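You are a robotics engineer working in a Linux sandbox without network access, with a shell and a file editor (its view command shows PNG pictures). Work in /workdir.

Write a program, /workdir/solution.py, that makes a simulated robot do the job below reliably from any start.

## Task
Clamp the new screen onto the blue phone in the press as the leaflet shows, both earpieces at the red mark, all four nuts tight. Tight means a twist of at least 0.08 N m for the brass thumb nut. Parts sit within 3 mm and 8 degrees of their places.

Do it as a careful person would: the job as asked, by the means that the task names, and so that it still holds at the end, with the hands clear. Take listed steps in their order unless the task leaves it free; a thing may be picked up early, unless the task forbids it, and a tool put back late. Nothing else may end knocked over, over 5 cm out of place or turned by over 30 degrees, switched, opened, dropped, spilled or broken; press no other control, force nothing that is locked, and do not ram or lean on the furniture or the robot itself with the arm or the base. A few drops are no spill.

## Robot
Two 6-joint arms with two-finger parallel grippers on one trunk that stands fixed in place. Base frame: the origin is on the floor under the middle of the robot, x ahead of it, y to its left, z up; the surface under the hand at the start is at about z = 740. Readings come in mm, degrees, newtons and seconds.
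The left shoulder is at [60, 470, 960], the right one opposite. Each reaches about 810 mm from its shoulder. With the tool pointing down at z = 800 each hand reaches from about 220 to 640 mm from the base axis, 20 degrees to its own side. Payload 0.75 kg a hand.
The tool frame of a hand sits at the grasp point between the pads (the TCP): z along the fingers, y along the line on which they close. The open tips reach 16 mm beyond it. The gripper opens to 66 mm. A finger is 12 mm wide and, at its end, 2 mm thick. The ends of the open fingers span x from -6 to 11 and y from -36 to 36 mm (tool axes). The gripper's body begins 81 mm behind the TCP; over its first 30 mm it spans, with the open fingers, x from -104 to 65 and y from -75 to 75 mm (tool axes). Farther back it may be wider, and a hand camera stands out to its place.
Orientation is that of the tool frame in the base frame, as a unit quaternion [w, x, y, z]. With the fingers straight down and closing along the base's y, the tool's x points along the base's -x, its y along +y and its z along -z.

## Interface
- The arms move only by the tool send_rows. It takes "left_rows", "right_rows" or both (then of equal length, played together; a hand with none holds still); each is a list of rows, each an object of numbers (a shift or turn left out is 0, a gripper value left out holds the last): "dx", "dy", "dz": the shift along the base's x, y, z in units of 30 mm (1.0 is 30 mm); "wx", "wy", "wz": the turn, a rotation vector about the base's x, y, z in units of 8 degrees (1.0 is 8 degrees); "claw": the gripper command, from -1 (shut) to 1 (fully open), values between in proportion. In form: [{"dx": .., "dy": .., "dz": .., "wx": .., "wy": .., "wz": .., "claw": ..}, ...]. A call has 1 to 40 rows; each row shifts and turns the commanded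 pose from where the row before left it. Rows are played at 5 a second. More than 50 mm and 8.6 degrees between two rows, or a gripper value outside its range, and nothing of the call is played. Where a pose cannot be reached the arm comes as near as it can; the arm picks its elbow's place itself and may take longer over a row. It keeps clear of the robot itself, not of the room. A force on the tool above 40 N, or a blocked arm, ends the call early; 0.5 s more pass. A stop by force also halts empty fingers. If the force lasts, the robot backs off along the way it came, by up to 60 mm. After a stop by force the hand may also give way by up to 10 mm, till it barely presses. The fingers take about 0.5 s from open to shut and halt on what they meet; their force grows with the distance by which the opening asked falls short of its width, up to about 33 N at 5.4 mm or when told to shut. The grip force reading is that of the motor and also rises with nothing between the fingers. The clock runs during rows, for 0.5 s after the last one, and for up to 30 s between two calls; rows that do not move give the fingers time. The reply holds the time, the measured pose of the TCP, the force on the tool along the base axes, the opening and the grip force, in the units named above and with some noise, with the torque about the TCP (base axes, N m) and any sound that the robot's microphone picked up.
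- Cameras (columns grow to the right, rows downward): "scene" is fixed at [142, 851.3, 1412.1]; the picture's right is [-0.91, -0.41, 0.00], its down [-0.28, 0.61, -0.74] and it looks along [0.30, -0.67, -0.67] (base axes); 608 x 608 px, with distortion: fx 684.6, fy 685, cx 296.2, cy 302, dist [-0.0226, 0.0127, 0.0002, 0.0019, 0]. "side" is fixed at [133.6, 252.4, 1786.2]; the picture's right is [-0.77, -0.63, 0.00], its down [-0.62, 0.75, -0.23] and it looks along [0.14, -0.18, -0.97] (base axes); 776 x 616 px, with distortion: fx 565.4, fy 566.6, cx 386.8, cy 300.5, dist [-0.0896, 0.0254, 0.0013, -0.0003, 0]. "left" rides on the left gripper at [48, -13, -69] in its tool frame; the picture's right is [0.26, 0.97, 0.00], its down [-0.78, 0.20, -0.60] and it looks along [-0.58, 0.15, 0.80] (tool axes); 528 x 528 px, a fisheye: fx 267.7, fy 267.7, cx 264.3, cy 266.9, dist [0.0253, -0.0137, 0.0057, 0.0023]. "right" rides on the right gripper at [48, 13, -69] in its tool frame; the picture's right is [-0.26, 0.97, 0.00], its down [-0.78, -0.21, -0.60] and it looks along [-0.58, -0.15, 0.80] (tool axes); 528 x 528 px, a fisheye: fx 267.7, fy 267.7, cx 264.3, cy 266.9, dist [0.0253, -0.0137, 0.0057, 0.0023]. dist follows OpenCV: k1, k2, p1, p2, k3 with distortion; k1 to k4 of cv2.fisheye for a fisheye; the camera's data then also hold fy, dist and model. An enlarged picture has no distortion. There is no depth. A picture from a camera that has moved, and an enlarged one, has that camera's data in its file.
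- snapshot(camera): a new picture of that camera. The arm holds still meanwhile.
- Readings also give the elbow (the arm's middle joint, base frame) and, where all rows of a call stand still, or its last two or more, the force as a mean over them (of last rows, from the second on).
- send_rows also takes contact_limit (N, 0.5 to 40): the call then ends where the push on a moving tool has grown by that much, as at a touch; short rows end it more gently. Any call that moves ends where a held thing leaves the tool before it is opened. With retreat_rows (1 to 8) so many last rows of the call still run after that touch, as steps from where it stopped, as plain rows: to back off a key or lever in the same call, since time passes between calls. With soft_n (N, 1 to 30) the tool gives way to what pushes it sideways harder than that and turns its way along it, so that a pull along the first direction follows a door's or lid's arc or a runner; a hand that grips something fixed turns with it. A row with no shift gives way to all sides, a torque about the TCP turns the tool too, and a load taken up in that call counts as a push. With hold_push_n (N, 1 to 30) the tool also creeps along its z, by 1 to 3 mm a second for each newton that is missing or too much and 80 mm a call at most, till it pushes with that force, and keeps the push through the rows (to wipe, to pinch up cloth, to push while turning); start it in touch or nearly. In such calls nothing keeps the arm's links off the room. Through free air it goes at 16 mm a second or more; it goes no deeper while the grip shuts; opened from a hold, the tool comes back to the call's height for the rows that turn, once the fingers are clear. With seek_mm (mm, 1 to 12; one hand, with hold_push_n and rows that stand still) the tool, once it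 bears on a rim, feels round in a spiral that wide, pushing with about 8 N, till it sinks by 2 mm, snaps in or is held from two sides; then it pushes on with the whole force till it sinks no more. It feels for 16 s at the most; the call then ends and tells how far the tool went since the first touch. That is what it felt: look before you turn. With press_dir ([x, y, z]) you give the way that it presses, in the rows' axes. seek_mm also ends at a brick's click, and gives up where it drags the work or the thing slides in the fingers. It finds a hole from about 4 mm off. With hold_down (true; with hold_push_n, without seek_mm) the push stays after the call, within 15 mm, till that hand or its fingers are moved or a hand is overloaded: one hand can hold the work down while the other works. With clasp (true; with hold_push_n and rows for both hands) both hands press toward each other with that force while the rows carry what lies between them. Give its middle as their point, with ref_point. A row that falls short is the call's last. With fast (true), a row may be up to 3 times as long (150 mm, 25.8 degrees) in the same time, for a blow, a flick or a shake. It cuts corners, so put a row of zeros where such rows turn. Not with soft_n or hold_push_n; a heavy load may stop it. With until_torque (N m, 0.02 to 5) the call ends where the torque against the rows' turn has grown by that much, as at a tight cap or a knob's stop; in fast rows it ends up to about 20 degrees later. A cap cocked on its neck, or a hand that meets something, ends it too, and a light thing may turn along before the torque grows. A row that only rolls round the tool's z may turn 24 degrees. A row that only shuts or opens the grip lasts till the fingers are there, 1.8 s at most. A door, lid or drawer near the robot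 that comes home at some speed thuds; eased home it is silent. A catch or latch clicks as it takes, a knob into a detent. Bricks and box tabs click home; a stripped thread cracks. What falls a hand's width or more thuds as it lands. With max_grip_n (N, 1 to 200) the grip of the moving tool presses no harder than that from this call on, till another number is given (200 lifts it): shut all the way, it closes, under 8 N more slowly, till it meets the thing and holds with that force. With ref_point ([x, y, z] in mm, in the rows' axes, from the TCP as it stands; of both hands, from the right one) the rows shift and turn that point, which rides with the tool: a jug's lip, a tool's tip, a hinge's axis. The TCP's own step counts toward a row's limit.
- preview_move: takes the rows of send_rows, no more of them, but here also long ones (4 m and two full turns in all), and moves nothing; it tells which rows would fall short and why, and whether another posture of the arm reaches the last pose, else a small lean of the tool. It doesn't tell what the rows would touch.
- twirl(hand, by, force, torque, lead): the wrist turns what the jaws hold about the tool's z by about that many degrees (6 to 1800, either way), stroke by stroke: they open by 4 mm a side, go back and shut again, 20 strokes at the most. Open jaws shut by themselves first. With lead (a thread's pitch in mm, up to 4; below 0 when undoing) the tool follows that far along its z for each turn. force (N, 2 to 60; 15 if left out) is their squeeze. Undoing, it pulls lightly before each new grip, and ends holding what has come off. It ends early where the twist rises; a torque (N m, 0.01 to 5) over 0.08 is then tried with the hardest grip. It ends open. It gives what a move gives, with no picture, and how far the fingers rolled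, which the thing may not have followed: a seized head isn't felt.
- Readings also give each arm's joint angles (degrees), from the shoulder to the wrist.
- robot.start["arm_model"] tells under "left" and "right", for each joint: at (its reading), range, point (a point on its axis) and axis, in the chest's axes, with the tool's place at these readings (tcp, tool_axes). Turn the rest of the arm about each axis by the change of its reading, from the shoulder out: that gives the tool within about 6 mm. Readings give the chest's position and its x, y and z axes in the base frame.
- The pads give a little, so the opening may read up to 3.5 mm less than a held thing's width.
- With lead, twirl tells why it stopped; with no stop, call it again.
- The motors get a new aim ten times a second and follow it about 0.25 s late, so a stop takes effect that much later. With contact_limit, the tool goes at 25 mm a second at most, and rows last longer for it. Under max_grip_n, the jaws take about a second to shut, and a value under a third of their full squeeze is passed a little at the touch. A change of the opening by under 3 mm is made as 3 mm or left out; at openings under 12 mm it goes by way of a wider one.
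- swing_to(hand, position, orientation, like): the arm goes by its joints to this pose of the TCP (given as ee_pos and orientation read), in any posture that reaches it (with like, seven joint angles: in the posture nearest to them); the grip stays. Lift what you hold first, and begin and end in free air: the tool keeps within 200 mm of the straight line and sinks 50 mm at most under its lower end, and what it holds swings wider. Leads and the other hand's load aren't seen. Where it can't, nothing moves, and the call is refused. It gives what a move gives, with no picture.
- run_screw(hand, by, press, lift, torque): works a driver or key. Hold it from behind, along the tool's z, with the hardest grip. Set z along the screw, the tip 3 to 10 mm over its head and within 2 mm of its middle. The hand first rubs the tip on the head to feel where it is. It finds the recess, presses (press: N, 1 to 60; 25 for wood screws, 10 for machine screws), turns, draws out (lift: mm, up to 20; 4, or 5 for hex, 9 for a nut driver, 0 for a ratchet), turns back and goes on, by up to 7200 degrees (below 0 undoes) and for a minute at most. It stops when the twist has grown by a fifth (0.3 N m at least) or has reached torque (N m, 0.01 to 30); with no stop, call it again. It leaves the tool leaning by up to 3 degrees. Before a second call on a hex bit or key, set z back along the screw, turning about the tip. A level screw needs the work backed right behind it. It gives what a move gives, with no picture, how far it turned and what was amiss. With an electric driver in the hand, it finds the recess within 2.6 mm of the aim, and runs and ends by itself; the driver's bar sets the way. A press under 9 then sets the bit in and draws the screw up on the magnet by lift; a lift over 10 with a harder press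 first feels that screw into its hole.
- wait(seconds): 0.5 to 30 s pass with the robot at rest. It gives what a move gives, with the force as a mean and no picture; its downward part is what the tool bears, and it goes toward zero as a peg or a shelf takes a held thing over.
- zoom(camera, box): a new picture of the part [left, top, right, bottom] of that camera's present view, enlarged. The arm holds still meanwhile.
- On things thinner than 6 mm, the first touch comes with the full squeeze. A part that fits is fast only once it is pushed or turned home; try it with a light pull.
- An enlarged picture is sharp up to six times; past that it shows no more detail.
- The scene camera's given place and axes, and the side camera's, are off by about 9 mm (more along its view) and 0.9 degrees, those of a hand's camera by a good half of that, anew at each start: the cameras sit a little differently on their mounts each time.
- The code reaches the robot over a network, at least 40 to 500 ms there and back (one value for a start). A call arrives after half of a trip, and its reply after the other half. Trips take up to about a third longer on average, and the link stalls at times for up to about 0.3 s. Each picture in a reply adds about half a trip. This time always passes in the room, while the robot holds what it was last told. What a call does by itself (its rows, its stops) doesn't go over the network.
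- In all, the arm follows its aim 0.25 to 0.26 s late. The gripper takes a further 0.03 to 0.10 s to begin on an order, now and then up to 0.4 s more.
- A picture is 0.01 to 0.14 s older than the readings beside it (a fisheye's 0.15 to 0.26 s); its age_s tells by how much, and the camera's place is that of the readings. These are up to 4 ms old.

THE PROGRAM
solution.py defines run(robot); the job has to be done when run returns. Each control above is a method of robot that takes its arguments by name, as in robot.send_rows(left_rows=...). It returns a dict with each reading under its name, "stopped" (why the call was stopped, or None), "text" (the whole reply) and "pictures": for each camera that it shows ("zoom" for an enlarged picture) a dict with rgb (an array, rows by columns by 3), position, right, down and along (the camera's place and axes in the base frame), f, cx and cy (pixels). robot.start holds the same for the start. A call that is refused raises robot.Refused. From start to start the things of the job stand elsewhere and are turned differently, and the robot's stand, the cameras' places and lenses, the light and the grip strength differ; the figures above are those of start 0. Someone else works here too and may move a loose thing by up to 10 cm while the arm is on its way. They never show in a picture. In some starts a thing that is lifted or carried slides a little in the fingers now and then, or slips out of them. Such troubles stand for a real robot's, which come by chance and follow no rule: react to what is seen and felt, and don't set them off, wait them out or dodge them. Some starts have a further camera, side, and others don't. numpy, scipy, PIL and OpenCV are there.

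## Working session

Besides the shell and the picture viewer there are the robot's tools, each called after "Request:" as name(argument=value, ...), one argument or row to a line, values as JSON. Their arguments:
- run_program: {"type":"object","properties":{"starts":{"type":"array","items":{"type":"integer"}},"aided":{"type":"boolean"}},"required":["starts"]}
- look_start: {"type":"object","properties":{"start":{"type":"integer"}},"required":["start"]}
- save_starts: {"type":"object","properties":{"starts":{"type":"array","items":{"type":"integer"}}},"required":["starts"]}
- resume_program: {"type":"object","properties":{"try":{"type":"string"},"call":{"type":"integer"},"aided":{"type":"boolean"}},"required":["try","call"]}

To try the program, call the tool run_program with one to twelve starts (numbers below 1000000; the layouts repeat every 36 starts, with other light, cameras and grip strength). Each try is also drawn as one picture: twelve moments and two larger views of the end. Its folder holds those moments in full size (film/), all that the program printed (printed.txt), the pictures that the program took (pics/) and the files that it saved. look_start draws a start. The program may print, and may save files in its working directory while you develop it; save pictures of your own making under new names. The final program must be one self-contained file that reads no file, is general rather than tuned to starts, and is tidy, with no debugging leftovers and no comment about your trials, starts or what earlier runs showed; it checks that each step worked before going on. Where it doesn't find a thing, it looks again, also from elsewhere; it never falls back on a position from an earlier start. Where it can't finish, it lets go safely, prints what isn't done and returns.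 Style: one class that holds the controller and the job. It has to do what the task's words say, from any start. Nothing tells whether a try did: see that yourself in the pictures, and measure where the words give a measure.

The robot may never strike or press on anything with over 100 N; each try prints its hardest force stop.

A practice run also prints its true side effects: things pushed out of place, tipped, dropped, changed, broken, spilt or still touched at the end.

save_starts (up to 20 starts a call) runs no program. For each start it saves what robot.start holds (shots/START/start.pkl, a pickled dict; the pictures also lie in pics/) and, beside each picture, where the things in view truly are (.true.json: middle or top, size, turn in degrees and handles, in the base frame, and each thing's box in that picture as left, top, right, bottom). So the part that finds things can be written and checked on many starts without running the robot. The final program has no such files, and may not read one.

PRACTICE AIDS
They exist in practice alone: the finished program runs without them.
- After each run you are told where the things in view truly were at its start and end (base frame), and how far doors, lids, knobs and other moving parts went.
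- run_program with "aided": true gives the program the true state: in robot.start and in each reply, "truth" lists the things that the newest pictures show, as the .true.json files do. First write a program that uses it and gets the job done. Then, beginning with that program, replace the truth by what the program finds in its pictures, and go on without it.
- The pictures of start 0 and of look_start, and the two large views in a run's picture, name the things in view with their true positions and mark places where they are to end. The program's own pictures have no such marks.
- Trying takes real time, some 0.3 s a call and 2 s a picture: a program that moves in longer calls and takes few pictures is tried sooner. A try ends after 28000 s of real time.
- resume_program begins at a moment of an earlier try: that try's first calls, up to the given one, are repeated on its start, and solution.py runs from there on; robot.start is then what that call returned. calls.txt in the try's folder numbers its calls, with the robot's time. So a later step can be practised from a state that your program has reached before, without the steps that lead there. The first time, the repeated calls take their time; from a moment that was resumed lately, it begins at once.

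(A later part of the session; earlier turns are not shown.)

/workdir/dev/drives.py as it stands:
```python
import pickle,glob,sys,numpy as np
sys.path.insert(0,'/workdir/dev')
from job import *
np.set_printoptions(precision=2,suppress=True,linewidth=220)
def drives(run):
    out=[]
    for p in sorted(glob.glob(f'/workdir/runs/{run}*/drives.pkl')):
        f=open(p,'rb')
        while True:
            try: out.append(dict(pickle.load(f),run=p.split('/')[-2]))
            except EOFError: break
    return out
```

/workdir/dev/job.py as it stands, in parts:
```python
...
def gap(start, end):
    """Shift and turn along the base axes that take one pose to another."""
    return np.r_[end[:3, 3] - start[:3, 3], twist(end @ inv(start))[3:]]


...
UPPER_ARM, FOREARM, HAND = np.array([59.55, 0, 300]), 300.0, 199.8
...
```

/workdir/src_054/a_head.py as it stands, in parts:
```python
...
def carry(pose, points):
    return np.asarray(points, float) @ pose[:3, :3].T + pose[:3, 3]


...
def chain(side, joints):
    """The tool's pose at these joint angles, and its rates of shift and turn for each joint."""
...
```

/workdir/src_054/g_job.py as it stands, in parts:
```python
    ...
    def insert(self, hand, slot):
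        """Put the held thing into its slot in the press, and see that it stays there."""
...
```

```bash
cd /workdir; cat dev/aid.py; cat dev/trouble.py; cat dev/plansim.py
```

```text
"""Development helpers: truth seeds, state pickles."""
import pickle,time,os
from job import *
import job,resource
resource.setrlimit(resource.RLIMIT_DATA,(2200<<20,2200<<20))
np.set_printoptions(precision=2,suppress=True,linewidth=220)
KINDS={'screen press':PRESS,'orange corner stop':STOP,'green rubber pad':GREEN_PAD,'open blue phone':PHONE,'white screen bezel':BEZEL,'new phone screen':SCREEN,'yellow rubber pad':YELLOW_PAD,'pressure plate':PLATE,'red clamp bar':BAR,'brass thumb nut':NUT}
def true_things(tr):
    tr=tr['things'] if isinstance(tr,dict) else tr;out=[]
    for t in tr:
        k=KINDS.get(t['name'])
        if k is None: continue
        x,y,_=t['centre'];z=t['foot_top_z'][0]
        if k is PRESS: P=level(x,y,752,t['yaw']+90)
        elif k is STOP: P=level(x,y,z,t['yaw']+180)@shift(-7,-7)
        elif k in (BAR,NUT): P=level(x,y,z,t['yaw'])
        else: P=level(x,y,752.5 if abs(z-752.5)<1 else z,t['yaw']+90)
        out.append(Record(kind=k,pose=P,slot=None))
    return out
ALL=[PRESS,STOP,BAR,NUT]+FLATS
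class P(pickle.Pickler):
    def persistent_id(s,o):
        for i,k in enumerate(ALL):
            if o is k: return i
class U(pickle.Unpickler):
    def persistent_load(s,i): return ALL[i]
    def find_class(s,m,n): return Record if n in('SimpleNamespace','Record') else super().find_class(m,n)
def save(j,name):
    d={k:v for k,v in j.__dict__.items() if k not in('robot',) and not callable(v)}
    P(open(name+'.pkl','wb')).dump(d);print('SAVED',name,'t',j.now['time_s'],'call',j.calls)
def load(j,path):
    d=U(open(path,'rb')).load()
    if 'time_s' in j.now: assert abs(j.now['time_s']-d['now']['time_s'])<1.0,('wrong call',j.now['time_s'],d['now']['time_s'])
    j.__dict__.update(d)
    for t in j.trays: t.kind=TRAY
    for h in j.hands:
        if not hasattr(h,'friction'): h.friction=FRICTION.copy();h.slack=np.zeros(6)
    for t in j.things:
        if not hasattr(t,'slot'): t.slot=inv(j.press.pose)@t.pose if t.seated else None
def xyz(P): return np.r_[P[:3,3],twist(P)[3:]]
def drawfit(pic,shape,pose,others=(),k=1.5):
    im=cv2.resize(np.ascontiguousarray(pic['rgb'][:,:,::-1]),None,fx=k,fy=k,interpolation=cv2.INTER_CUBIC)
    rim=outline(shape,pose,others)
    if len(rim.points)<2: return im
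    miss,rows,scale,strength,seen=find_edges(pic,rim,pose,0.6)
    for p,m,s,sc in zip(project(pic,carry(pose,rim.points)),miss,strength,scale):
        q=(p+0.5)*k-0.5
        if 0<=q[0]<im.shape[1] and 0<=q[1]<im.shape[0]:
            cv2.circle(im,(int(q[0]*16),int(q[1]*16)),18,(0,255,0) if s>0.3 and abs(m)<max(0.9,0.5*sc) else (255,0,255),-1,cv2.LINE_AA,4)
    return im
import inspect
class Dev(ScreenJob):
    n=0;goal=None;verbose=True
    def __init__(self,robot):
        self.calls=0;me=self
        class Proxy:
            start=robot.start;Refused=robot.Refused
            def __getattr__(s,name):
                def f(**k):
                    me.calls+=1;return getattr(robot,name)(**k)
                return f
        super().__init__(Proxy())
    def keep(self,tag):
        self.state_no=getattr(self,'state_no',0)+1;save(self,f'c{self.calls}')
    def make(self,m):
        self.keep('');super().make(m)
    def tighten(self,hand,nut,grip):
        self.keep('');print(f"== t{self.now['time_s']:.0f} tighten",hand.side,xyz(nut.slot)[:3]);super().tighten(hand,nut,grip)
    def tug(self,pull):
        self.keep('');super().tug(pull)
    def log_step(self,hand,step,felt,slip): self.steps_log.append(f'{felt*100:.0f}/{slip:.1f}')
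    def wrench(self,hand,nut,f):
        self.steps_log=[]
        try: r=super().wrench(hand,nut,f)
        finally: print('   steps',' '.join(self.steps_log))
        print(f"   wrench {r} friction {f:.2f} wound {self.wound(hand):.0f}",self.opening(hand));return r
    def spin(self,hand,nut):
        super().spin(hand,nut);print(f"   spin {nut.slot[2,3]:.1f} wound {self.wound(hand):.0f} seen z {nut.pose[2,3]-PRESS_TOP:.1f}",self.opening(hand))
    def find_parts(self,last_seen=None):
        super().find_parts(last_seen)
        if last_seen is not None: print('   found',self.things[-1].kind.name,xyz(self.things[-1].pose).round(1),round(self.things[-1].merit,2))
    def resume(self,path,call=None):
        load(self,path)
        if call: self.calls=call
        steps=ScreenJob.steps(self)
        self.steps=lambda: ([('shift',lambda:self.shift_press([self.press],self.awkwardness))] if all(t.slot is None for t in self.things) else [])+steps[1:]
    def measure(self,hand,pic,shape,guess,spread,others=(),span=3):
        seen=super().measure(hand,pic,shape,guess,spread,others,span);pics=[pic]
        tag=inspect.stack(0)[1].function
        if tag in('scan','<listcomp>','sight_press','knurl','inspect'): return seen
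        if tag=='<genexpr>':
            if spread[0]>5 : return seen
            tag='aim_at'
        camera=self.camera(hand);name=([k.name for k in ALL if k.shape is shape or getattr(k,'whole',0) is shape]+['?'])[0]
        others=[([solid(layers(*finger(self.opening(hand),s))) for s in(-1,1)],inv(hand.mount))]+[(t.kind.shape,inv(camera)@t.pose) for t in others]
        Dev.n+=1;os.makedirs('fits',exist_ok=True)
        im=drawfit(pics[0],shape,seen.pose,others)
        cv2.putText(im,f'{Dev.n} {tag} {name} {seen.share:.2f} t{self.now["time_s"]:.0f}',(5,22),0,0.7,(0,255,255),2)
        cv2.imwrite(f'fits/{Dev.n:03d}.jpg',im,[cv2.IMWRITE_JPEG_QUALITY,85])
        print(f'  [{Dev.n}] t{self.now["time_s"]:.0f} {tag} {name[:6]} {seen.share:.2f}/{seen.hits:.0f}',twist(inv(guess)@seen.place).round(1))
        return seen
    def snap(self,hand,tag,points=None):
        Dev.n+=1;os.makedirs('fits',exist_ok=True)
        pic=self.look(hand) if points is None else self.close_up(hand,points)
        im=cv2.resize(np.ascontiguousarray(pic['rgb'][:,:,::-1]),None,fx=1.5,fy=1.5,interpolation=cv2.INTER_CUBIC)
        cv2.putText(im,f'{Dev.n} {tag}',(5,22),0,0.7,(0,255,255),2);cv2.imwrite(f'fits/{Dev.n:03d}.jpg',im)
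    def aim_at(self,hand,slot):
        Dev.goal=super().aim_at(hand,slot);return Dev.goal
    def let_go(self,hand):
        Dev.goal=None;super().let_go(hand)
    def carry_out(self,m):
        g=m.way[1]
        print(f"== t{self.now['time_s']:.0f}",m.thing.kind.name,m.way[0].side[0].upper(),'tilt%.0f'%tilt(m.thing.pose),g.style,'cost %.0f'%m.cost,'from',xyz(m.thing.pose)[[0,1,2,5]].round(),*(('slot',xyz(m.slot)[[0,1,2,5]].round()) if m.slot is not None else ('to',xyz(m.goal)[[0,1,5]].round())))
        super().carry_out(m)
    def shut_jaws(self,hand,f):
        super().shut_jaws(hand,f);print('   shut',self.opening(hand),self.now[hand.side+'_finger_force'])
    def pull(self,hand,path):
        print(f"== t{self.now['time_s']:.0f} pull",hand.side,xyz(path[0])[[0,1,5]],'->',xyz(path[-1])[[0,1,5]]);t=self.tool(hand)
        self.pull_log=[]
        try: super().pull(hand,path)
        finally: print('   forces',*[','.join(map(str,f)) for f in self.pull_log])
        print('   pulled',gap(t,self.tool(hand)).round(1),self.opening(hand),f"t{self.now['time_s']:.0f}")
    def inspect(self,thing,yaw):
        before=Record(kind=thing.kind,pose=thing.pose,merit=thing.merit,eye=thing.eye,slot=None);self.zoomed=None
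        super().inspect(thing,yaw)
        hand=self.hands[int(before.pose[1,3]<0)];Dev.n+=1
        print(f'  [{Dev.n}] t{self.now["time_s"]:.0f} inspect {before.merit:.2f}',xyz(before.pose)[:3].round(),f'-> {thing.merit:.2f}',xyz(thing.pose)[:3].round(),f'tilt {tilt(thing.pose):.0f}')
        if self.zoomed is not None:
            os.makedirs('fits',exist_ok=True);im=drawfit(self.zoomed,thing.kind.whole,inv(self.camera(hand))@thing.pose)
            cv2.putText(im,f'{Dev.n} inspect {thing.merit:.2f} tilt {tilt(thing.pose):.0f}',(5,22),0,0.7,(0,255,255),2);cv2.imwrite(f'fits/{Dev.n:03d}.jpg',im)
            self.before=before;self.zoomed={k:v for k,v in self.zoomed.items() if k!='image'};P(open(f'i{Dev.n:03d}.pkl','wb')).dump({k:v for k,v in self.__dict__.items() if k!='robot' and not callable(v)})
        self.zoomed=None
    def close_up(self,*a,**k):
        pic=super().close_up(*a,**k)
        if inspect.stack(0)[1].function=='inspect': self.zoomed=pic
        return pic
    def go(self,hand,*a,**k):
        super().go(hand,*a,**k)
        if inspect.stack(0)[1].function=='pull': self.pull_log.append(np.round(self.now[hand.side+'_force']).astype(int).tolist())
    def sight_press(self,hand,error=3.0):
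        r=super().sight_press(hand,error)
        if self.things: print('   sight',r,xyz(self.press.pose)[[0,1,5]])
        return r
def traced(name):
    def f(self,hand,*a,**k):
        r=getattr(ScreenJob,name)(self,hand,*a,**k)
        if Dev.goal is not None and hand.held and Dev.verbose: print(f'     {name:7s}',twist(inv(Dev.goal)@self.held_at(hand)).round(1),np.round(self.now[hand.side+'_force']))
        return r
    return f
for name in('steer','settle','lower','wiggle'): setattr(Dev,name,traced(name))
def logged_drive(self,hand,waypoints,speed,*a,**k):
    before=self.joints(hand)-hand.offsets;prev=(waypoints[-2]-hand.offsets if len(waypoints)>1 else before);old=hand.aim.copy()
    r=ScreenJob.drive(self,hand,waypoints,speed,*a,**k)
    st=[f.function for f in inspect.stack(0)[1:5]]
    with open('drives.pkl','ab') as f: pickle.dump(dict(t=self.now['time_s'],side=hand.side,before=before,prev=prev,goal=waypoints[-1]-hand.offsets,old=old,aim=hand.aim.copy(),after=self.joints(hand)-hand.offsets,slack=hand.slack.copy(),friction=hand.friction.copy(),who=st,held=hand.held and hand.held.kind.name,speed=speed),f)
    return r
Dev.drive=logged_drive
import sys,glob
for f in sorted(glob.glob(f'/workdir/runs/{sys.argv[1]}*/printed.txt'),key=lambda f:int(f.split('start')[1].split('/')[0])):
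    print('#####',f.split('/')[-2]);last=None;fit=''
    for l in open(f):
        l=l.rstrip()
        if l.startswith('=='): last=l;fit=''
        elif l.startswith('  ['): fit=l.split(']')[0].strip()+']'
        elif l.startswith('   found'): print('    ',l.strip())
        elif l and l[0]!=' ' and not l.startswith(('SAVED','The screen is cl')):
            if last and not l.startswith('END'): print(last[3:125]);last=None
            print('  !',l.replace('; looking again','').replace('; the commanded pose is now the measured one','')[:170],fit if not l.startswith('END') else '')
"""Planner-only runs on real and on made-up layouts."""
import sys,glob,time;sys.path.insert(0,'/workdir/dev')
from map import *
RUNS=['045_start0','045_start2']+[f'049_start{k}' for k in (1,3,4,5,6,8,9,10,11,12,13,16)]
class Sim(ScreenJob):
    def make(s,m):
        g=m.way[1];s.log.append(f"{m.thing.kind.name.split()[-1][:4]}{m.way[0].side[0].upper()}{m.cost:.0f}"+('' if m.slot is not None else '>')+(f'/{g.lean:.0f}' if getattr(g,'lean',0)>20 else ''))
        s.worst=max(s.worst,m.cost)
        m.thing.slot=m.slot;m.thing.pose=s.press.pose@m.slot if m.slot is not None else shift(*s.rng.normal(0,1.5,2))@m.goal
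    def attempt(s,hand,thing,step,*a):
        if thing is s.press:
            P=a[0].path[-1];P=level(*P[:2,3]+s.rng.normal(0,4,2),PRESS_TOP,heading(P)+s.rng.normal(0,2.5));s.stands.append(P);s.press.pose=P
            for t in s.things:
                if t.slot is not None: t.pose=P@t.slot
            s.log.append(f'PULL{hand.side[0]}({P[0,3]:.0f},{P[1,3]:.0f},{heading(P):.0f})')
        else: thing.slot=level(*thing.slot[:2,3],THREAD_END);thing.pose=s.press.pose@thing.slot
def layout(n):
    rng=np.random.default_rng(n);r=RUNS[n%len(RUNS)]
    j=Sim(Record(start={}));load(j,min(glob.glob(f'/workdir/runs/{r}/c*.pkl'),key=lambda f:int(f.split('/c')[-1][:-4])))
    j.rng=rng;j.log=[];j.worst=0;j.failures=Counter();j.stands=j.stands[:1]
    j.bare|=covered([j.press,*j.trays,*j.things],15)
    if n<len(RUNS): return j
    front=GRID[np.argmax(j.table()[:,120]),0,0];P=j.press.pose
    c=np.array([rng.uniform(415,572),rng.uniform(-45,115)]);d=np.rint((c-P[:2,3])/CELL).astype(int)
    j.bare=np.roll(j.bare,d,(0,1));front+=d[0]*CELL
    j.bare[GRID[...,0]<185]=False
    j.press.pose=j.stands[0]=level(*c,PRESS_TOP,rng.uniform(-10,10)+180*(rng.random()<.15))
    while True:
        j.trays=[];flats=[]
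        for s,ks in((1,FLATS[:3]),(-1,FLATS[3:])):
            T=level(c[0]+rng.uniform(25,95),c[1]+s*rng.uniform(205,275),RAIL_TOP,rng.uniform(-16,16))
            for k,y in zip(ks,(86,0,-86)):
                p=T@shift(y=y);flats.append(Record(kind=k,pose=p,slot=None));j.trays.append(Record(kind=TRAY,pose=p))
        if not (covered(j.trays)&covered([j.press],6)).any(): break
    j.things=flats;j.bare|=covered([j.press,*j.trays],20);tab=j.table()
    for k,(y0,y1) in[(BAR,(-420,110))]*2+[(STOP,(-90,380))]*4+[(NUT,(-400,0))]*4:
        while True:
            t=Record(kind=k,pose=level(rng.uniform(max(front,200)+20,c[0]+10),c[1]+rng.uniform(y0,y1),TABLE,rng.uniform(-180,180)),slot=None)
            if tab[footprint(k,t.pose,5)].all() and not (footprint(k,t.pose,22)&covered([j.press,*j.trays,*j.things])).any(): break
        j.things.append(t)
    return j
def one(n):
    j=layout(n);t=time.process_time();P=j.press.pose;res='ok';im=draw(j,str(n))
    try:
        j.shift_press([j.press],j.awkwardness)
        for _,s in j.steps()[1:]: s()
    except Trouble as e: res='FAIL '+str(e)
    cv2.imwrite(f'/tmp/sim{n}.png',np.hstack([im,draw(j)]))
    d=apart(j.press.pose,j.stands[0])
    return f"{n} {res} ({P[0,3]:.0f},{P[1,3]:.0f},{heading(P):.0f}) moves {len(j.log)} worst {j.worst:.0f} back {d:.0f} cpu {time.process_time()-t:.0f}: "+' '.join(l for l in j.log if 'v' in sys.argv or 'PULL' in l or '>' in l or '/' in l)
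if __name__=='__main__':
    from multiprocessing import Pool
    N=[]
    for a in sys.argv[1].split(','): N+=range(int(a.split('-')[0]),int(a.split('-')[-1])+1)
    with Pool(2) as p:
        for r in p.imap(one,N): print(r,flush=True)
```

```bash
cd /workdir; cat > /tmp/miss.py <<'E'
import sys;sys.path.insert(0,'/workdir/dev')
from drives import *
rows=[]
for run in ('049','051','052','053','054'):
    for d in drives(run):
        if d['who'][0]!='go': continue
        G=chain(d['side'],d['goal'])[0];A=chain(d['side'],d['after'])[0]
        w=carry(G,[0,0,-HAND]);m=gap(G,A)
        rows.append((d['run'],d['t'],d['side'],d['who'][1],w,G[:3,3],m,d['goal'],d['after'],G,A))
print(len(rows))
for r in rows:
    if r[3] in('travel','straddle','let_go','pick','set_down') and (np.linalg.norm(r[6][:3])>14 or r[4][0]<235 and r[4][2]<935):
        print(r[0],'%.0f'%r[1],r[2][0],r[3],'wrist',r[4].round(),'tcp',r[5].round(),'miss',r[6].round(),'g',r[7].round(),'a',(r[8]-r[7]).round())
E
python3 /tmp/miss.py | cut -c1-230 | tail -70
```

```text
15124
049_start1 694 r set_down wrist [227.  87. 934.] tcp [306. 143. 759.] miss [-0.  0.  2.  0. -0. -0.] g [ 73.  66.  43. -23.  50.  54.] a [ 0. -0.  0. -0. -0.  0.]
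049_start1 1834 l let_go wrist [ 387.   47. 1059.] tcp [376.  44. 859.] miss [ 5. -5. 13. -1. -1.  1.] g [ 52.  42.  64.   3.  75. 140.] a [-0. -0. -2. -0.  1.  1.]
049_start11 1961 l let_go wrist [ 432.   60. 1059.] tcp [431.  33. 861.] miss [ 4. -4. 15. -1. -1. -0.] g [ 48.  47.  55.   6.  73. 140.] a [ 0. -0. -2. -0.  1.  0.]
049_start13 307 r let_go wrist [ 504. -107. 1019.] tcp [549. -58. 830.] miss [ 5.  4. 13.  1. -1.  0.] g [ 39.  55.  47.   3.  59. -10.] a [-0. -0. -2.  0.  1. -0.]
049_start13 351 r let_go wrist [ 499. -104. 1016.] tcp [551. -54. 830.] miss [ 8.  4. 12.  1. -1.  0.] g [40. 55. 48.  2. 56. -7.] a [-0.  1. -3.  0.  1. -0.]
049_start13 2531 r let_go wrist [ 467.  -80. 1049.] tcp [456.  -6. 864.] miss [-13.  16.  14.   1.  -1.   2.] g [ 44.  50.  50.  19.  67. 117.] a [ 2. -0. -2.  0.  1.  0.]
049_start13 2699 l let_go wrist [ 428.   32. 1038.] tcp [450. -29. 849.] miss [ 5. -4. 17. -1. -2. -0.] g [ 50.  54.  47.   7.  62. 137.] a [ 0. -1. -1. -1.  0.  0.]
049_start16 1844 l pick wrist [ 528.  179. 1049.] tcp [517. 163. 851.] miss [ -6.  10. -32.   2.   3.   0.] g [32. 47. 57.  6. 76. 91.] a [-0.  3.  1. -0. -1.  0.]
049_start16 1853 l let_go wrist [ 527.  159. 1104.] tcp [521. 162. 905.] miss [ 5. -2. 18. -1. -1. -0.] g [34. 48. 45.  0. 89. 79.] a [-0. -0. -3. -0.  2. -0.]
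049_start16 1912 l let_go wrist [ 497.  171. 1079.] tcp [502. 167. 879.] miss [ 5. -4. 14. -1. -1. -0.] g [ 34.  40.  64.   0.  74. 112.] a [ 0. -0. -2. -0.  1. -0.]
049_start16 1971 l pick wrist [ 493.  191. 1049.] tcp [505. 181. 850.] miss [ -8.  11. -33.   2.   3.   1.] g [ 33.  39.  72.   1.  65. 124.] a [-0.  3.  1. -0. -0.  0.]
049_start16 1980 l let_go wrist [ 514.  179. 1095.] tcp [509. 182. 895.] miss [ 5. -4. 17. -1. -2. -0.] g [ 33.  41.  58.  -0.  82. 117.] a [-0. -1. -2.  0.  0. -0.]
049_start16 2037 l pick wrist [ 494.  209. 1050.] tcp [494. 194. 851.] miss [ -9.   8. -33.   2.   3.   0.] g [ 31.  37.  75.   4.  66. 125.] a [-0.  3.  1. -0. -1.  0.]
049_start16 2045 l let_go wrist [ 500.  194. 1113.] tcp [494. 195. 914.] miss [ 4. -2. 20. -1. -2.  0.] g [ 32.  36.  64.   1.  81. 122.] a [-0. -2. -1.  0.  1.  0.]
049_start16 2104 l pick wrist [ 483.  223. 1051.] tcp [477. 207. 851.] miss [ -9.   6. -32.   2.   3.   0.] g [ 30.  34.  80.   5.  65. 122.] a [ 0.  3.  1. -0. -0.  0.]
049_start16 2112 l let_go wrist [ 486.  206. 1115.] tcp [478. 206. 915.] miss [ 4. -2. 20. -1. -2.  0.] g [ 32.  32.  71.   1.  79. 129.] a [-0. -1. -1. -0.  1.  0.]
049_start4 1882 l let_go wrist [ 416.   68. 1056.] tcp [408.  58. 857.] miss [  1. -10.  13.  -1.  -1.   1.] g [ 48.  43.  63.   4.  73. 133.] a [ 1. -0. -2. -0.  1.  1.]
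049_start5 712 l let_go wrist [ 604.  254. 1057.] tcp [615. 253. 858.] miss [ 5. -1. 15. -0. -2.  0.] g [22. 58. 34. -1. 85. 25.] a [ 0. -0. -2. -0.  1.  0.]
049_start5 2152 r let_go wrist [ 452.  -69. 1050.] tcp [457. -13. 858.] miss [ 5.  3. 14.  1. -1. -1.] g [ 46.  50.  52.  11.  66. 139.] a [-0. -1. -1. -0. -1.  1.]
049_start5 2272 l let_go wrist [ 423.   53. 1055.] tcp [420.   4. 861.] miss [ 5. -4. 16. -1. -1.  0.] g [ 49.  47.  56.  11.  67. 128.] a [ 0. -1. -1. -0.  0.  0.]
049_start6 360 r let_go wrist [ 397.  -23. 1032.] tcp [459.  32. 851.] miss [ 3.  6. 15.  1. -1.  0.] g [53. 50. 54. -6. 51. 12.] a [ 0. -0. -2.  0.  0. -1.]
049_start6 413 l let_go wrist [ 461.   90. 1017.] tcp [507.  65. 825.] miss [ 5. -6. 14. -1. -1. -0.] g [43. 50. 58. -5. 57.  1.] a [ 0. -1. -1.  0.  0. -0.]
051_start14 278 r set_down wrist [ 530. -412.  913.] tcp [ 464. -327.  744.] miss [11.  2. 21. -0. -2. -1.] g [ 7. 47. 88. 30. 67. 49.] a [ 0. -2. -1. -0.  1.  2.]
051_start14 2108 l let_go wrist [ 504.  116. 1050.] tcp [543.  61. 862.] miss [ 4. -3. 15. -1. -1.  0.] g [ 39.  52.  48.   6.  62. 137.] a [-0. -0. -2. -0.  1.  0.]
051_start39 1345 l let_go wrist [ 400.   29. 1123.] tcp [392.  24. 923.] miss [ 2. -3. 16. -2. -1. -0.] g [ 52.  46.  45.   3.  90. -35.] a [-0. -1. -1.  0. -0. -0.]
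051_start42 397 r let_go wrist [ 386.  -13. 1027.] tcp [438.  47. 843.] miss [ 4.  5. 16.  1. -1.  0.] g [55. 51. 53. -3. 52. 11.] a [-0. -1. -1.  0.  1. -0.]
051_start42 1064 l let_go wrist [ 347.  -23. 1026.] tcp [412. -12. 838.] miss [ 3. -4. 14. -1. -1.  0.] g [ 60.  54.  48. -19.  72.  44.] a [-0. -1. -2. -0.  1. -0.]
051_start42 2050 r let_go wrist [ 404.  -34. 1083.] tcp [420. -22. 884.] miss [ 3.  5. 15.  2. -1. -0.] g [ 52.  47.  51.  -2.  77. 118.] a [ 0. -1. -1.  0.  0.  0.]
051_start44 2430 r let_go wrist [ 419.  -31. 1052.] tcp [423. -12. 853.] miss [ 4.  4. 14.  1. -1. -0.] g [ 51.  51.  48.   3.  76. 146.] a [ 0. -1. -1. -0.  0.  0.]
051_start45 697 r let_go wrist [ 483.  -80. 1116.] tcp [539. -89. 925.] miss [ 3.  3. 14.  1. -1. -0.] g [ 43.  54.  32. -13.  85.  46.] a [-0.  1. -5.  0.  2. -0.]
051_start45 1926 l let_go wrist [ 492.  110. 1055.] tcp [488. 111. 856.] miss [ 6. -5. 13. -1. -1.  0.] g [ 40.  50.  51.   1.  81. 146.] a [ 0. -0. -2.  0.  0.  0.]
051_start49 2327 l let_go wrist [ 415.   41. 1076.] tcp [446.  42. 878.] miss [ 3. -5. 15. -1. -1. -0.] g [  50.   47.   51.   -7.   76. -108.] a [ 0. -1. -1.  0.  0. -0.]
051_start49 2628 r let_go wrist [ 468.  -86. 1047.] tcp [481. -12. 862.] miss [ 5.  5. 16.  1. -1.  0.] g [ 43.  50.  52.  15.  61. -47.] a [-0. -0. -2.  0.  1. -0.]
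051_start52 1138 r let_go wrist [ 296.  -60. 1121.] tcp [308. -49. 921.] miss [ 4.  6. 13.  2. -1. -0.] g [ 60.  26.  80.  -1.  70. -31.] a [-0. -1. -1. -0. -0.  0.]
051_start52 1266 l travel wrist [ 405.   83. 1140.] tcp [398.  87. 940.] miss [18. 27.  3.  1. -0.  2.] g [48. 35. 61.  1. 86. 51.] a [-3. -1.  2. -1.  0. -1.]
051_start52 1359 l travel wrist [ 405.   83. 1140.] tcp [398.  87. 940.] miss [18. 26.  1.  1.  0.  2.] g [48. 35. 61.  1. 86. 51.] a [-3. -1.  1. -1.  1. -1.]
051_start52 1452 l travel wrist [ 405.   82. 1139.] tcp [398.  87. 940.] miss [20. 27.  2.  1. -0.  2.] g [48. 35. 61.  1. 86. 51.] a [-3. -1.  1. -1.  0. -1.]
051_start7 2022 l let_go wrist [ 389.   20. 1058.] tcp [394.  25. 858.] miss [ 4. -6. 14. -2. -1. -0.] g [ 54.  48.  53.  -2.  79. 135.] a [ 0. -1. -2.  0.  0. -0.]
```

```bash
cd /workdir; ls runs/054_start39 | grep -v '^c[0-9]' | head -20; cat dev/full.py; python3 dev/trouble.py 054_start39; grep -n -A14 '== t.*tilt' runs/054_start39/printed.txt | grep -B1 -A10 'tilt[3-9][0-9] ' | cut -c1-200 | head -80
```

```text
calls.txt
drives.pkl
film
film.png
fits
i115.pkl
i118.pkl
i120.pkl
i122.pkl
i124.pkl
i126.pkl
i128.pkl
i130.pkl
i135.pkl
i143.pkl
i148.pkl
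i151.pkl
pics
printed.txt
solution.py
import sys; sys.path.insert(0,'/workdir/dev')
from aid import *
def run(robot):
    j=Dev(robot)
    #RESUME
    try: j.work()
    except Exception:
        import traceback;traceback.print_exc(file=sys.stdout)
    print('END t',j.now['time_s'],'calls',j.calls,'cpu',round(time.process_time()),'rss',resource.getrusage(0).ru_maxrss>>10)
    print('\n'*3000)
##### 054_start39
t1543 thumb nut L tilt0 (3, 270, 0, 0) cost 10 from [330. 150. 740.   0.] slot [30. 44. 48.  0.]
  ! the left arm was stopped: stopped in row 8 (left hand): the held thing left the tool [114]
     found thumb nut [374.7 149.5 754.    2.8 180.   -0. ] 0.98
     found thumb nut [ 351.9  196.8  751.7  127.2    0.1 -127.2] 0.99
t1653 thumb nut L tilt90 (6, np.float64(-180.0), 42) cost 108 from [ 352.  197.  752. -127.] to [ 360.  196. -120.]
  ! the fingers have missed the thumb nut [119]
     found thumb nut [ 351.4  196.3  751.7 -127.     0.6  127. ] 0.98
t1762 thumb nut L tilt90 (6, np.float64(180.0), 42) cost 108 from [351. 196. 752. 127.] to [ 360.  196. -120.]
  ! the fingers have missed the thumb nut [121]
     found thumb nut [ 351.7  196.1  751.7 -127.1    0.4  127.1] 0.98
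t1873 thumb nut L tilt90 (6, np.float64(180.0), 42) cost 108 from [352. 196. 752. 127.] to [ 360.  196. -120.]
  ! the fingers have missed the thumb nut [123]
     found thumb nut [ 351.7  196.5  751.7  127.2    0.1 -127.2] 0.98
t1981 thumb nut L tilt90 (6, np.float64(-180.0), 42) cost 108 from [ 352.  196.  752. -127.] to [ 360.  196. -120.]
  ! the fingers have missed the thumb nut [125]
     found thumb nut [ 351.7  196.1  751.7 -127.1    0.5  127.1] 0.99
t2091 thumb nut L tilt90 (6, np.float64(360.0), -42) cost 111 from [352. 196. 752. 127.] to [360. 196. -90.]
  ! the left arm was stopped: stopped in row 4 (left hand): the force on the tool passed its limit at 44 N (the readings are from after the stop) [127]
     found thumb nut [ 351.6  196.5  751.7 -127.3    0.   127.3] 0.99
t2158 thumb nut L tilt90 (6, np.float64(360.0), -42) cost 111 from [352. 196. 752. 127.] to [360. 196. -90.]
  ! the left arm was stopped: stopped in row 5 (left hand): the force on the tool passed its limit at 40 N (the readings are from after the stop) [129]
     found thumb nut [ 351.7  197.2  751.7  127.2    0.1 -127.2] 0.99
     found thumb nut [348.6 198.7 740.    0.    0.   -1. ] 0.99
t2364 thumb nut R tilt0 (3, 60, -21, 0) cost 131 from [ 405. -135.  740.    0.] to [330. 135.   0.]
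  ! the right arm was stopped: stopped in row 8 (right hand): the held thing left the tool [142]
     found thumb nut [ 389.5 -181.4  754.     2.6  180.    -0. ] 0.98
     found thumb nut [ 351.6 -191.9  751.7   22.6   87.9  -22.6] 0.97
     found thumb nut [ 360.6 -194.4  740.     0.     0.    -2. ] 0.98
t3367 pull left [394.43  21.03 -12.72] -> [439.65  60.73  -0.65]
  ! the clamp bar is not where it was [194]
t3520 pull left [445.    64.7   -0.07] -> [505.18  86.82   5.2 ]
  ! the left arm was stopped: stopped in row 4 (left hand): the force on the tool passed its limit at 40 N (the readings are from after the stop) 
  ! END t 3625.5 calls 2004 cpu 519 rss 168 
295-SAVED c929 t 1653.0 call 929
296:== t1653 thumb nut L tilt90 (6, np.float64(-180.0), 42) cost 108 from [ 352.  197.  752. -127.] to [ 360.  196. -120.]
297-  [119] t1691 locate thumb  0.77/97 [-2.4 -0.3  0.5  0.1  0.7 -0.2]
298-   shut 0.0 26.4
299-the fingers have missed the thumb nut; looking again
300-   sight True [394.29  21.44 -12.71]
301-  [120] t1762 inspect 1.00 [345. 195. 740.] -> 0.98 [351. 196. 752.] tilt 90
302-   found thumb nut [ 351.4  196.3  751.7 -127.     0.6  127. ] 0.98
303-SAVED c961 t 1761.9 call 961
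304:== t1762 thumb nut L tilt90 (6, np.float64(180.0), 42) cost 108 from [351. 196. 752. 127.] to [ 360.  196. -120.]
305-  [121] t1800 locate thumb  0.80/101 [-2.5 -0.1 -0.3 -0.5  0.7 -0.1]
306-   shut 0.0 25.8
307-the fingers have missed the thumb nut; looking again
308-   sight True [394.34  21.33 -12.72]
309-  [122] t1873 inspect 1.00 [346. 195. 740.] -> 0.98 [352. 196. 752.] tilt 90
310-   found thumb nut [ 351.7  196.1  751.7 -127.1    0.4  127.1] 0.98
311-SAVED c993 t 1872.8 call 993
312:== t1873 thumb nut L tilt90 (6, np.float64(180.0), 42) cost 108 from [352. 196. 752. 127.] to [ 360.  196. -120.]
313-  [123] t1911 locate thumb  0.79/100 [-2.6 -0.4  0.4 -0.2  0.6 -0.1]
314-   shut 0.0 24.9
315-the fingers have missed the thumb nut; looking again
316-   sight True [394.38  21.29 -12.72]
317-  [124] t1981 inspect 1.00 [346. 196. 740.] -> 0.98 [352. 196. 752.] tilt 90
318-   found thumb nut [ 351.7  196.5  751.7  127.2    0.1 -127.2] 0.98
319-SAVED c1025 t 1981.0 call 1025
320:== t1981 thumb nut L tilt90 (6, np.float64(-180.0), 42) cost 108 from [ 352.  196.  752. -127.] to [ 360.  196. -120.]
321-  [125] t2019 locate thumb  0.80/101 [-2.5 -0.2  0.1  0.3  0.7 -0.2]
322-   shut 0.0 26.2
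323-the fingers have missed the thumb nut; looking again
324-   sight True [394.4   21.27 -12.72]
325-  [126] t2091 inspect 1.00 [345. 194. 740.] -> 0.99 [352. 196. 752.] tilt 90
326-   found thumb nut [ 351.7  196.1  751.7 -127.1    0.5  127.1] 0.99
327-SAVED c1057 t 2090.6 call 1057
328:== t2091 thumb nut L tilt90 (6, np.float64(360.0), -42) cost 111 from [352. 196. 752. 127.] to [360. 196. -90.]
329-  [127] t2125 locate thumb  0.78/102 [-0.3 -0.8  0.5  0.6  2.2  0.1]
330-the left arm was stopped: stopped in row 4 (left hand): the force on the tool passed its limit at 44 N (the readings are from after the stop); the commanded pose is now the measured one; looking a
331-   sight True [394.45  21.14 -12.73]
332-  [128] t2158 inspect 1.00 [345. 194. 740.] -> 0.99 [352. 196. 752.] tilt 90
333-   found thumb nut [ 351.6  196.5  751.7 -127.3    0.   127.3] 0.99
334-SAVED c1082 t 2157.7 call 1082
335:== t2158 thumb nut L tilt90 (6, np.float64(360.0), -42) cost 111 from [352. 196. 752. 127.] to [360. 196. -90.]
336-  [129] t2192 locate thumb  0.78/103 [-0.1 -0.2  0.7  1.1  1.   0. ]
337-the left arm was stopped: stopped in row 5 (left hand): the force on the tool passed its limit at 40 N (the readings are from after the stop); the commanded pose is now the measured one; looking a
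338-   sight True [394.46  21.15 -12.73]
339-  [130] t2224 inspect 1.00 [347. 196. 740.] -> 0.99 [352. 197. 752.] tilt 90
340-   found thumb nut [ 351.7  197.2  751.7  127.2    0.1 -127.2] 0.99
341-SAVED c1107 t 2224.1 call 1107
342:== t2224 thumb nut L tilt90 (6, np.float64(0.0), -42) cost 111 from [ 352.  197.  752. -127.] to [360. 196. -90.]
343-  [131] t2259 locate thumb  0.75/99 [-0.2  0.6  0.7  0.7  1.9  0.5]
344-   shut 22.4 33.1
345-  [132] t2280 check_hold thumb  0.51/52 [-0.2  1.6 -1.6 -2.2 -0.  -0. ]
346-  [133] t2280 check_hold thumb  0.15/17 [-0.3 -0.9  0.3  0.3  0.1  0. ]
347-  [134] t2280 check_hold thumb  0.49/48 [-2.6  1.9 -0.9  2.9 18.6  1.3]
348-  [135] t2315 inspect 1.00 [346. 198. 740.] -> 0.99 [349. 199. 740.] tilt 0
349-   found thumb nut [348.6 198.7 740.    0.    0.   -1. ] 0.99
350-SAVED c1143 t 2314.9 call 1143
351:== t2315 thumb nut L tilt0 (3, 270, 0, 0) cost 10 from [349. 199. 740.  -1.] slot [30. 44. 48.  0.]
352-  [136] t2323 locate thumb  0.99/88 [ 0.9  1.6  0.8 -0.  -0.  -1.8]
--
379-SAVED c1224 t 2471.9 call 1224
380:== t2472 thumb nut R tilt90 (6, np.float64(-30.0), 42) cost 108 from [ 352. -192.  752.  -23.] to [ 359. -195.  -30.]
381-  [149] t2504 locate thumb  0.84/105 [-1.9 -0.9  1.4 -0.5  0.9  0.1]
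382-   shut 22.4 33.0
383-  [150] t2518 check_hold thumb  0.92/81 [ 1.3  0.3 -0.5  0.3  0.2 -0. ]
384-  [151] t2543 inspect 1.00 [ 356. -195.  740.] -> 0.98 [ 361. -194.  740.] tilt 0
385-   found thumb nut [ 360.6 -194.4  740.     0.     0.    -2. ] 0.98
386-SAVED c1253 t 2542.8 call 1253
387:== t2543 thumb nut R tilt0 (3, 90, -28, 0) cost 129 from [ 361. -194.  740.   -2.] to [330. 150.   0.]
388-  [152] t2560 locate thumb  1.00/88 [ 0.3 -2.7  1.2 -0.1  0.   0.2]
389-   shut 22.4 32.6
390-  [153] t2570 check_hold thumb  1.00/56 [ 1.2  0.8 -1.2 -0.2  0.2 -0.1]
```

```bash
cd /workdir; cat > /tmp/miss.py <<'E'
import sys;sys.path.insert(0,'/workdir/dev')
from drives import *
rows=[]
for run in ('049','051','052','053','054'):
    for d in drives(run):
        if d['who'][0]!='go': continue
        who=[w for w in d['who'] if w!='go'][0]
        G=chain(d['side'],d['goal'])[0];A=chain(d['side'],d['after'])[0]
        w=carry(G,[0,0,-HAND]);m=gap(G,A)
        rows.append((d['run'],d['t'],d['side'],who,w,G[:3,3],m,d['goal'],d['after'],G,A))
print(len(rows))
last=None
for r in rows:
    if r[0]>'052' and r[3] in('travel','straddle','set_down') and (np.linalg.norm(r[6][:3])>14 or r[4][0]<250 and r[4][2]<935):
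        key=(r[0],tuple((r[4]/8).round()))
        if key==last: continue
        last=key
        print(r[0][2:],'%.0f'%r[1],r[2][0],r[3],'w',r[4].round(),'aw',carry(r[10],[0,0,-HAND]).round(),'tcp',r[5].round(),'miss',r[6].round(),'g',r[7].round())
E
python3 /tmp/miss.py | cut -c1-200 | tail -50
```

```text
2_start8 1606 r straddle w [ 156. -156.  898.] aw [ 157. -153.  900.] tcp [ 314. -130.  778.] miss [ 0.  2.  1. -0.  1. -0.] g [ 73.  34. 124. -98.  46. 153.]
2_start8 1612 r straddle w [ 156. -156.  880.] aw [ 157. -153.  894.] tcp [ 313. -129.  760.] miss [ 1.  8. 16. -0. -1.  2.] g [  73.   37.  123. -101.   47.  156.]
2_start8 1927 l travel w [175. 110. 930.] aw [175. 111. 929.] tcp [308. 183. 800.] miss [ 1.  0. -1. -0. -0. -0.] g [ 72.  33. 114. -57.  63. 143.]
2_start8 1929 l straddle w [168.  94. 894.] aw [168.  95. 894.] tcp [305. 180. 777.] miss [ 0.  0. -0. -0.  0. -0.] g [ 74.  40. 109. -58.  67. 141.]
2_start8 1930 l straddle w [168.  94. 876.] aw [168.  94. 894.] tcp [305. 180. 758.] miss [ 0. -2. 17. -0.  0. -1.] g [ 74.  43. 109. -58.  66. 143.]
3_start1 458 r travel w [ 216. -122.  929.] aw [ 216. -126.  927.] tcp [ 330. -180.  776.] miss [-2. -6. -3. -0.  1. -0.] g [ 66.  33. 113. -55.  52. -43.]
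3_start1 460 r set_down w [ 216. -122.  909.] aw [ 217. -122.  910.] tcp [ 330. -180.  755.] miss [ 0. -1.  1.  0. -0. -0.] g [ 66.  37. 112. -56.  50. -40.]
3_start13 309 l straddle w [197. 186. 914.] aw [196. 186. 916.] tcp [324. 170. 761.] miss [-2.  0.  1.  0.  0. -0.] g [ 64.  30. 128. -93.  33. 140.]
3_start13 432 r travel w [ 200. -225.  929.] aw [ 198. -227.  978.] tcp [ 335. -228.  781.] miss [-3. -1. 48.  0.  0. -0.] g [ 60.  24. 135. -94.  36. -36.]
3_start13 438 r set_down w [ 201. -225.  909.] aw [ 200. -225.  974.] tcp [ 335. -228.  762.] miss [ 1.  2. 66.  0. -0.  0.] g [ 60.  28. 135. -99.  37. -30.]
3_start16 253 l straddle w [229. -47. 909.] aw [228. -47. 908.] tcp [335.  53. 772.] miss [-1. -0. -2. -0.  0. -0.] g [ 72.  59.  62. -42.  85. -48.]
3_start16 255 l straddle w [229. -47. 891.] aw [229. -49. 893.] tcp [335.  53. 755.] miss [-1. -1.  2.  0.  0.  0.] g [ 72.  61.  62. -42.  84. -47.]
3_start16 424 l travel w [213. 212. 929.] aw [211. 215. 927.] tcp [351. 220. 784.] miss [-3.  2. -3. -0.  1. -0.] g [ 59.  26. 132. -91.  38. 146.]
3_start16 426 l set_down w [213. 212. 909.] aw [212. 214. 908.] tcp [351. 219. 765.] miss [-1.  2. -0.  0. -0.  0.] g [ 59.  30. 131. -96.  38. 152.]
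3_start44 1923 l straddle w [240.  33. 924.] aw [241.  33. 925.] tcp [309. 148. 776.] miss [-0. -1.  0. -0. -0.  0.] g [ 68.  45.  88. -34.  77. -36.]
3_start44 1925 l straddle w [240.  33. 906.] aw [240.  33. 906.] tcp [309. 148. 758.] miss [ 0. -2. -1. -1. -0.  0.] g [ 68.  47.  88. -34.  76. -34.]
3_start44 1942 l travel w [194.  91. 929.] aw [193.  93. 926.] tcp [311. 156. 781.] miss [-2.  4. -2.  1.  0.  0.] g [ 71.  35. 108. -51.  58. 137.]
3_start44 1944 l set_down w [194.  91. 909.] aw [194.  90. 909.] tcp [311. 156. 761.] miss [ 0. -1. -0. -0.  0.  0.] g [ 71.  39. 107. -53.  57. 139.]
4_start39 1618 l straddle w [240. 155. 929.] aw [239. 158. 927.] tcp [372. 167. 779.] miss [-2.  3. -3. -0.  1. -0.] g [ 60.  31. 117. -76.  39. 128.]
4_start39 1621 l straddle w [240. 155. 911.] aw [239. 156. 909.] tcp [373. 167. 762.] miss [-1.  2. -2.  0.  0.  0.] g [ 60.  34. 117. -79.  38. 132.]
4_start39 1691 l travel w [205. 201. 945.] aw [205. 200. 975.] tcp [338. 213. 797.] miss [-1. -1. 29.  0.  1. -0.] g [ 62.  23. 131. -81.  39. -44.]
4_start39 1695 l straddle w [203. 201. 924.] aw [203. 199. 977.] tcp [339. 213. 778.] miss [-3. -3. 49.  0.  1. -1.] g [ 62.  27. 130. -87.  39. -37.]
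4_start39 1713 l straddle w [203. 201. 906.] aw [203. 197. 976.] tcp [339. 213. 761.] miss [-3. -6. 66.  0.  2. -1.] g [ 62.  30. 130. -91.  39. -32.]
4_start39 1800 l travel w [204. 202. 945.] aw [204. 203. 976.] tcp [338. 213. 797.] miss [-3. -1. 29.  0.  1. -1.] g [ 62.  23. 131. -82.  38. -44.]
4_start39 1803 l straddle w [203. 201. 924.] aw [202. 201. 977.] tcp [339. 213. 778.] miss [-4. -2. 50.  1.  1. -1.] g [ 62.  27. 130. -87.  39. -37.]
4_start39 1822 l straddle w [203. 201. 906.] aw [202. 201. 977.] tcp [340. 213. 761.] miss [-5. -3. 67.  1.  2. -2.] g [ 62.  30. 130. -91.  39. -32.]
4_start39 1911 l travel w [205. 202. 945.] aw [204. 202. 976.] tcp [338. 213. 797.] miss [-2. -1. 29.  0.  1. -1.] g [ 62.  23. 131. -82.  38. -44.]
4_start39 1914 l straddle w [203. 201. 924.] aw [202. 200. 976.] tcp [339. 213. 778.] miss [-4. -2. 49.  1.  2. -2.] g [ 62.  27. 130. -87.  39. -37.]
4_start39 1932 l straddle w [203. 201. 906.] aw [203. 200. 977.] tcp [339. 213. 761.] miss [-5. -3. 65.  2.  2. -3.] g [ 62.  30. 130. -91.  39. -32.]
4_start39 1972 l travel w [ 424.   42. 1141.] aw [ 426.   39. 1122.] tcp [412.  41. 941.] miss [  4.   5. -18.   2.  -0.   2.] g [50. 48. 38.  3. 96. 49.]
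4_start39 1976 l travel w [ 376.  217. 1140.] aw [ 381.  212. 1125.] tcp [365. 214. 940.] miss [  5.   3. -14.   2.   0.   1.] g [39. 12. 97.  3. 72. 38.]
4_start39 2019 l travel w [205. 201. 945.] aw [205. 201. 976.] tcp [338. 213. 797.] miss [-2. -0. 29.  1.  1. -1.] g [ 62.  23. 131. -81.  39. -44.]
4_start39 2022 l straddle w [203. 201. 924.] aw [203. 200. 977.] tcp [339. 213. 778.] miss [-4. -2. 49.  2.  2. -2.] g [ 62.  27. 130. -87.  39. -37.]
4_start39 2041 l straddle w [203. 201. 906.] aw [204. 199. 977.] tcp [340. 213. 761.] miss [-7. -3. 64.  3.  3. -3.] g [ 62.  30. 130. -91.  39. -32.]
4_start39 2081 l travel w [ 424.   42. 1140.] aw [ 426.   36. 1116.] tcp [412.  41. 941.] miss [  5.   4. -24.   3.  -1.   2.] g [50. 48. 38.  3. 96. 49.]
4_start39 2086 l travel w [ 377.  217. 1140.] aw [ 382.  211. 1121.] tcp [366. 214. 940.] miss [  5.   4. -18.   3.   0.   1.] g [39. 12. 97.  3. 72. 38.]
4_start39 2125 l travel w [209. 202. 949.] aw [209. 204. 934.] tcp [343. 213. 801.] miss [ -3.   2. -18.   1.   1.  -1.] g [ 61.  22. 130. -81.  38. 135.]
4_start39 2128 l straddle w [203. 205. 922.] aw [202. 207. 908.] tcp [343. 214. 780.] miss [ -5.   2. -18.   1.   1.  -1.] g [ 62.  27. 131. -91.  40. 146.]
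4_start39 2148 l travel w [ 424.   42. 1140.] aw [ 426.   39. 1126.] tcp [412.  41. 941.] miss [  4.   4. -15.   2.  -1.   2.] g [50. 48. 38.  3. 96. 49.]
4_start39 2153 l travel w [ 376.  217. 1140.] aw [ 380.  213. 1124.] tcp [365. 214. 940.] miss [  4.   5. -16.   2.   0.   1.] g [39. 12. 97.  3. 72. 38.]
4_start39 2192 l travel w [209. 201. 949.] aw [209. 203. 935.] tcp [343. 213. 801.] miss [ -2.   4. -16.   1.   1.  -0.] g [ 61.  22. 130. -81.  38. 134.]
4_start39 2195 l straddle w [206. 204. 925.] aw [205. 207. 913.] tcp [343. 213. 780.] miss [ -4.   2. -14.   0.   1.  -1.] g [ 61.  27. 131. -89.  39. 143.]
4_start39 2262 l straddle w [204. 204. 923.] aw [202. 206. 913.] tcp [343. 213. 780.] miss [ -4.   3. -12.   1.   1.  -0.] g [ 62.  27. 131. -90.  40. 146.]
4_start39 2269 l straddle w [204. 204. 905.] aw [199. 207. 903.] tcp [344. 213. 763.] miss [-4.  5. -1.  1. -0.  0.] g [ 62.  31. 130. -94.  40. 151.]
4_start39 2295 l travel w [361. 343. 925.] aw [358. 345. 919.] tcp [364. 203. 783.] miss [ -9.   6. -10.   1.   2.  -0.] g [ 23.  29. 126.  85.  40.  39.]
4_start39 2454 r travel w [ 239. -128.  934.] aw [ 239. -130.  932.] tcp [ 350. -200.  784.] miss [-2. -4. -2. -0.  1. -1.] g [ 62.  33. 112. -54.  55. 132.]
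4_start39 2455 r set_down w [ 239. -128.  914.] aw [ 240. -128.  913.] tcp [ 350. -201.  764.] miss [-0. -1. -1. -0.  0. -0.] g [ 62.  36. 111. -55.  53. 135.]
4_start39 2525 r travel w [ 243. -131.  929.] aw [ 243. -132.  928.] tcp [ 354. -203.  779.] miss [-2. -2. -1. -0.  0.  0.] g [ 62.  34. 112. -55.  54. 132.]
4_start39 2526 r set_down w [ 243. -130.  909.] aw [ 244. -129.  909.] tcp [ 354. -203.  759.] miss [ 0. -0. -0. -0.  0. -0.] g [ 62.  37. 111. -56.  53. 135.]
4_start72 773 r travel w [ 257.   54. 1133.] aw [ 256.    2. 1137.] tcp [311.  54. 941.] miss [ -7. -53.   2.  -2.   2.   6.] g [ 69.  47.  40. -15.  87.  69.]
```

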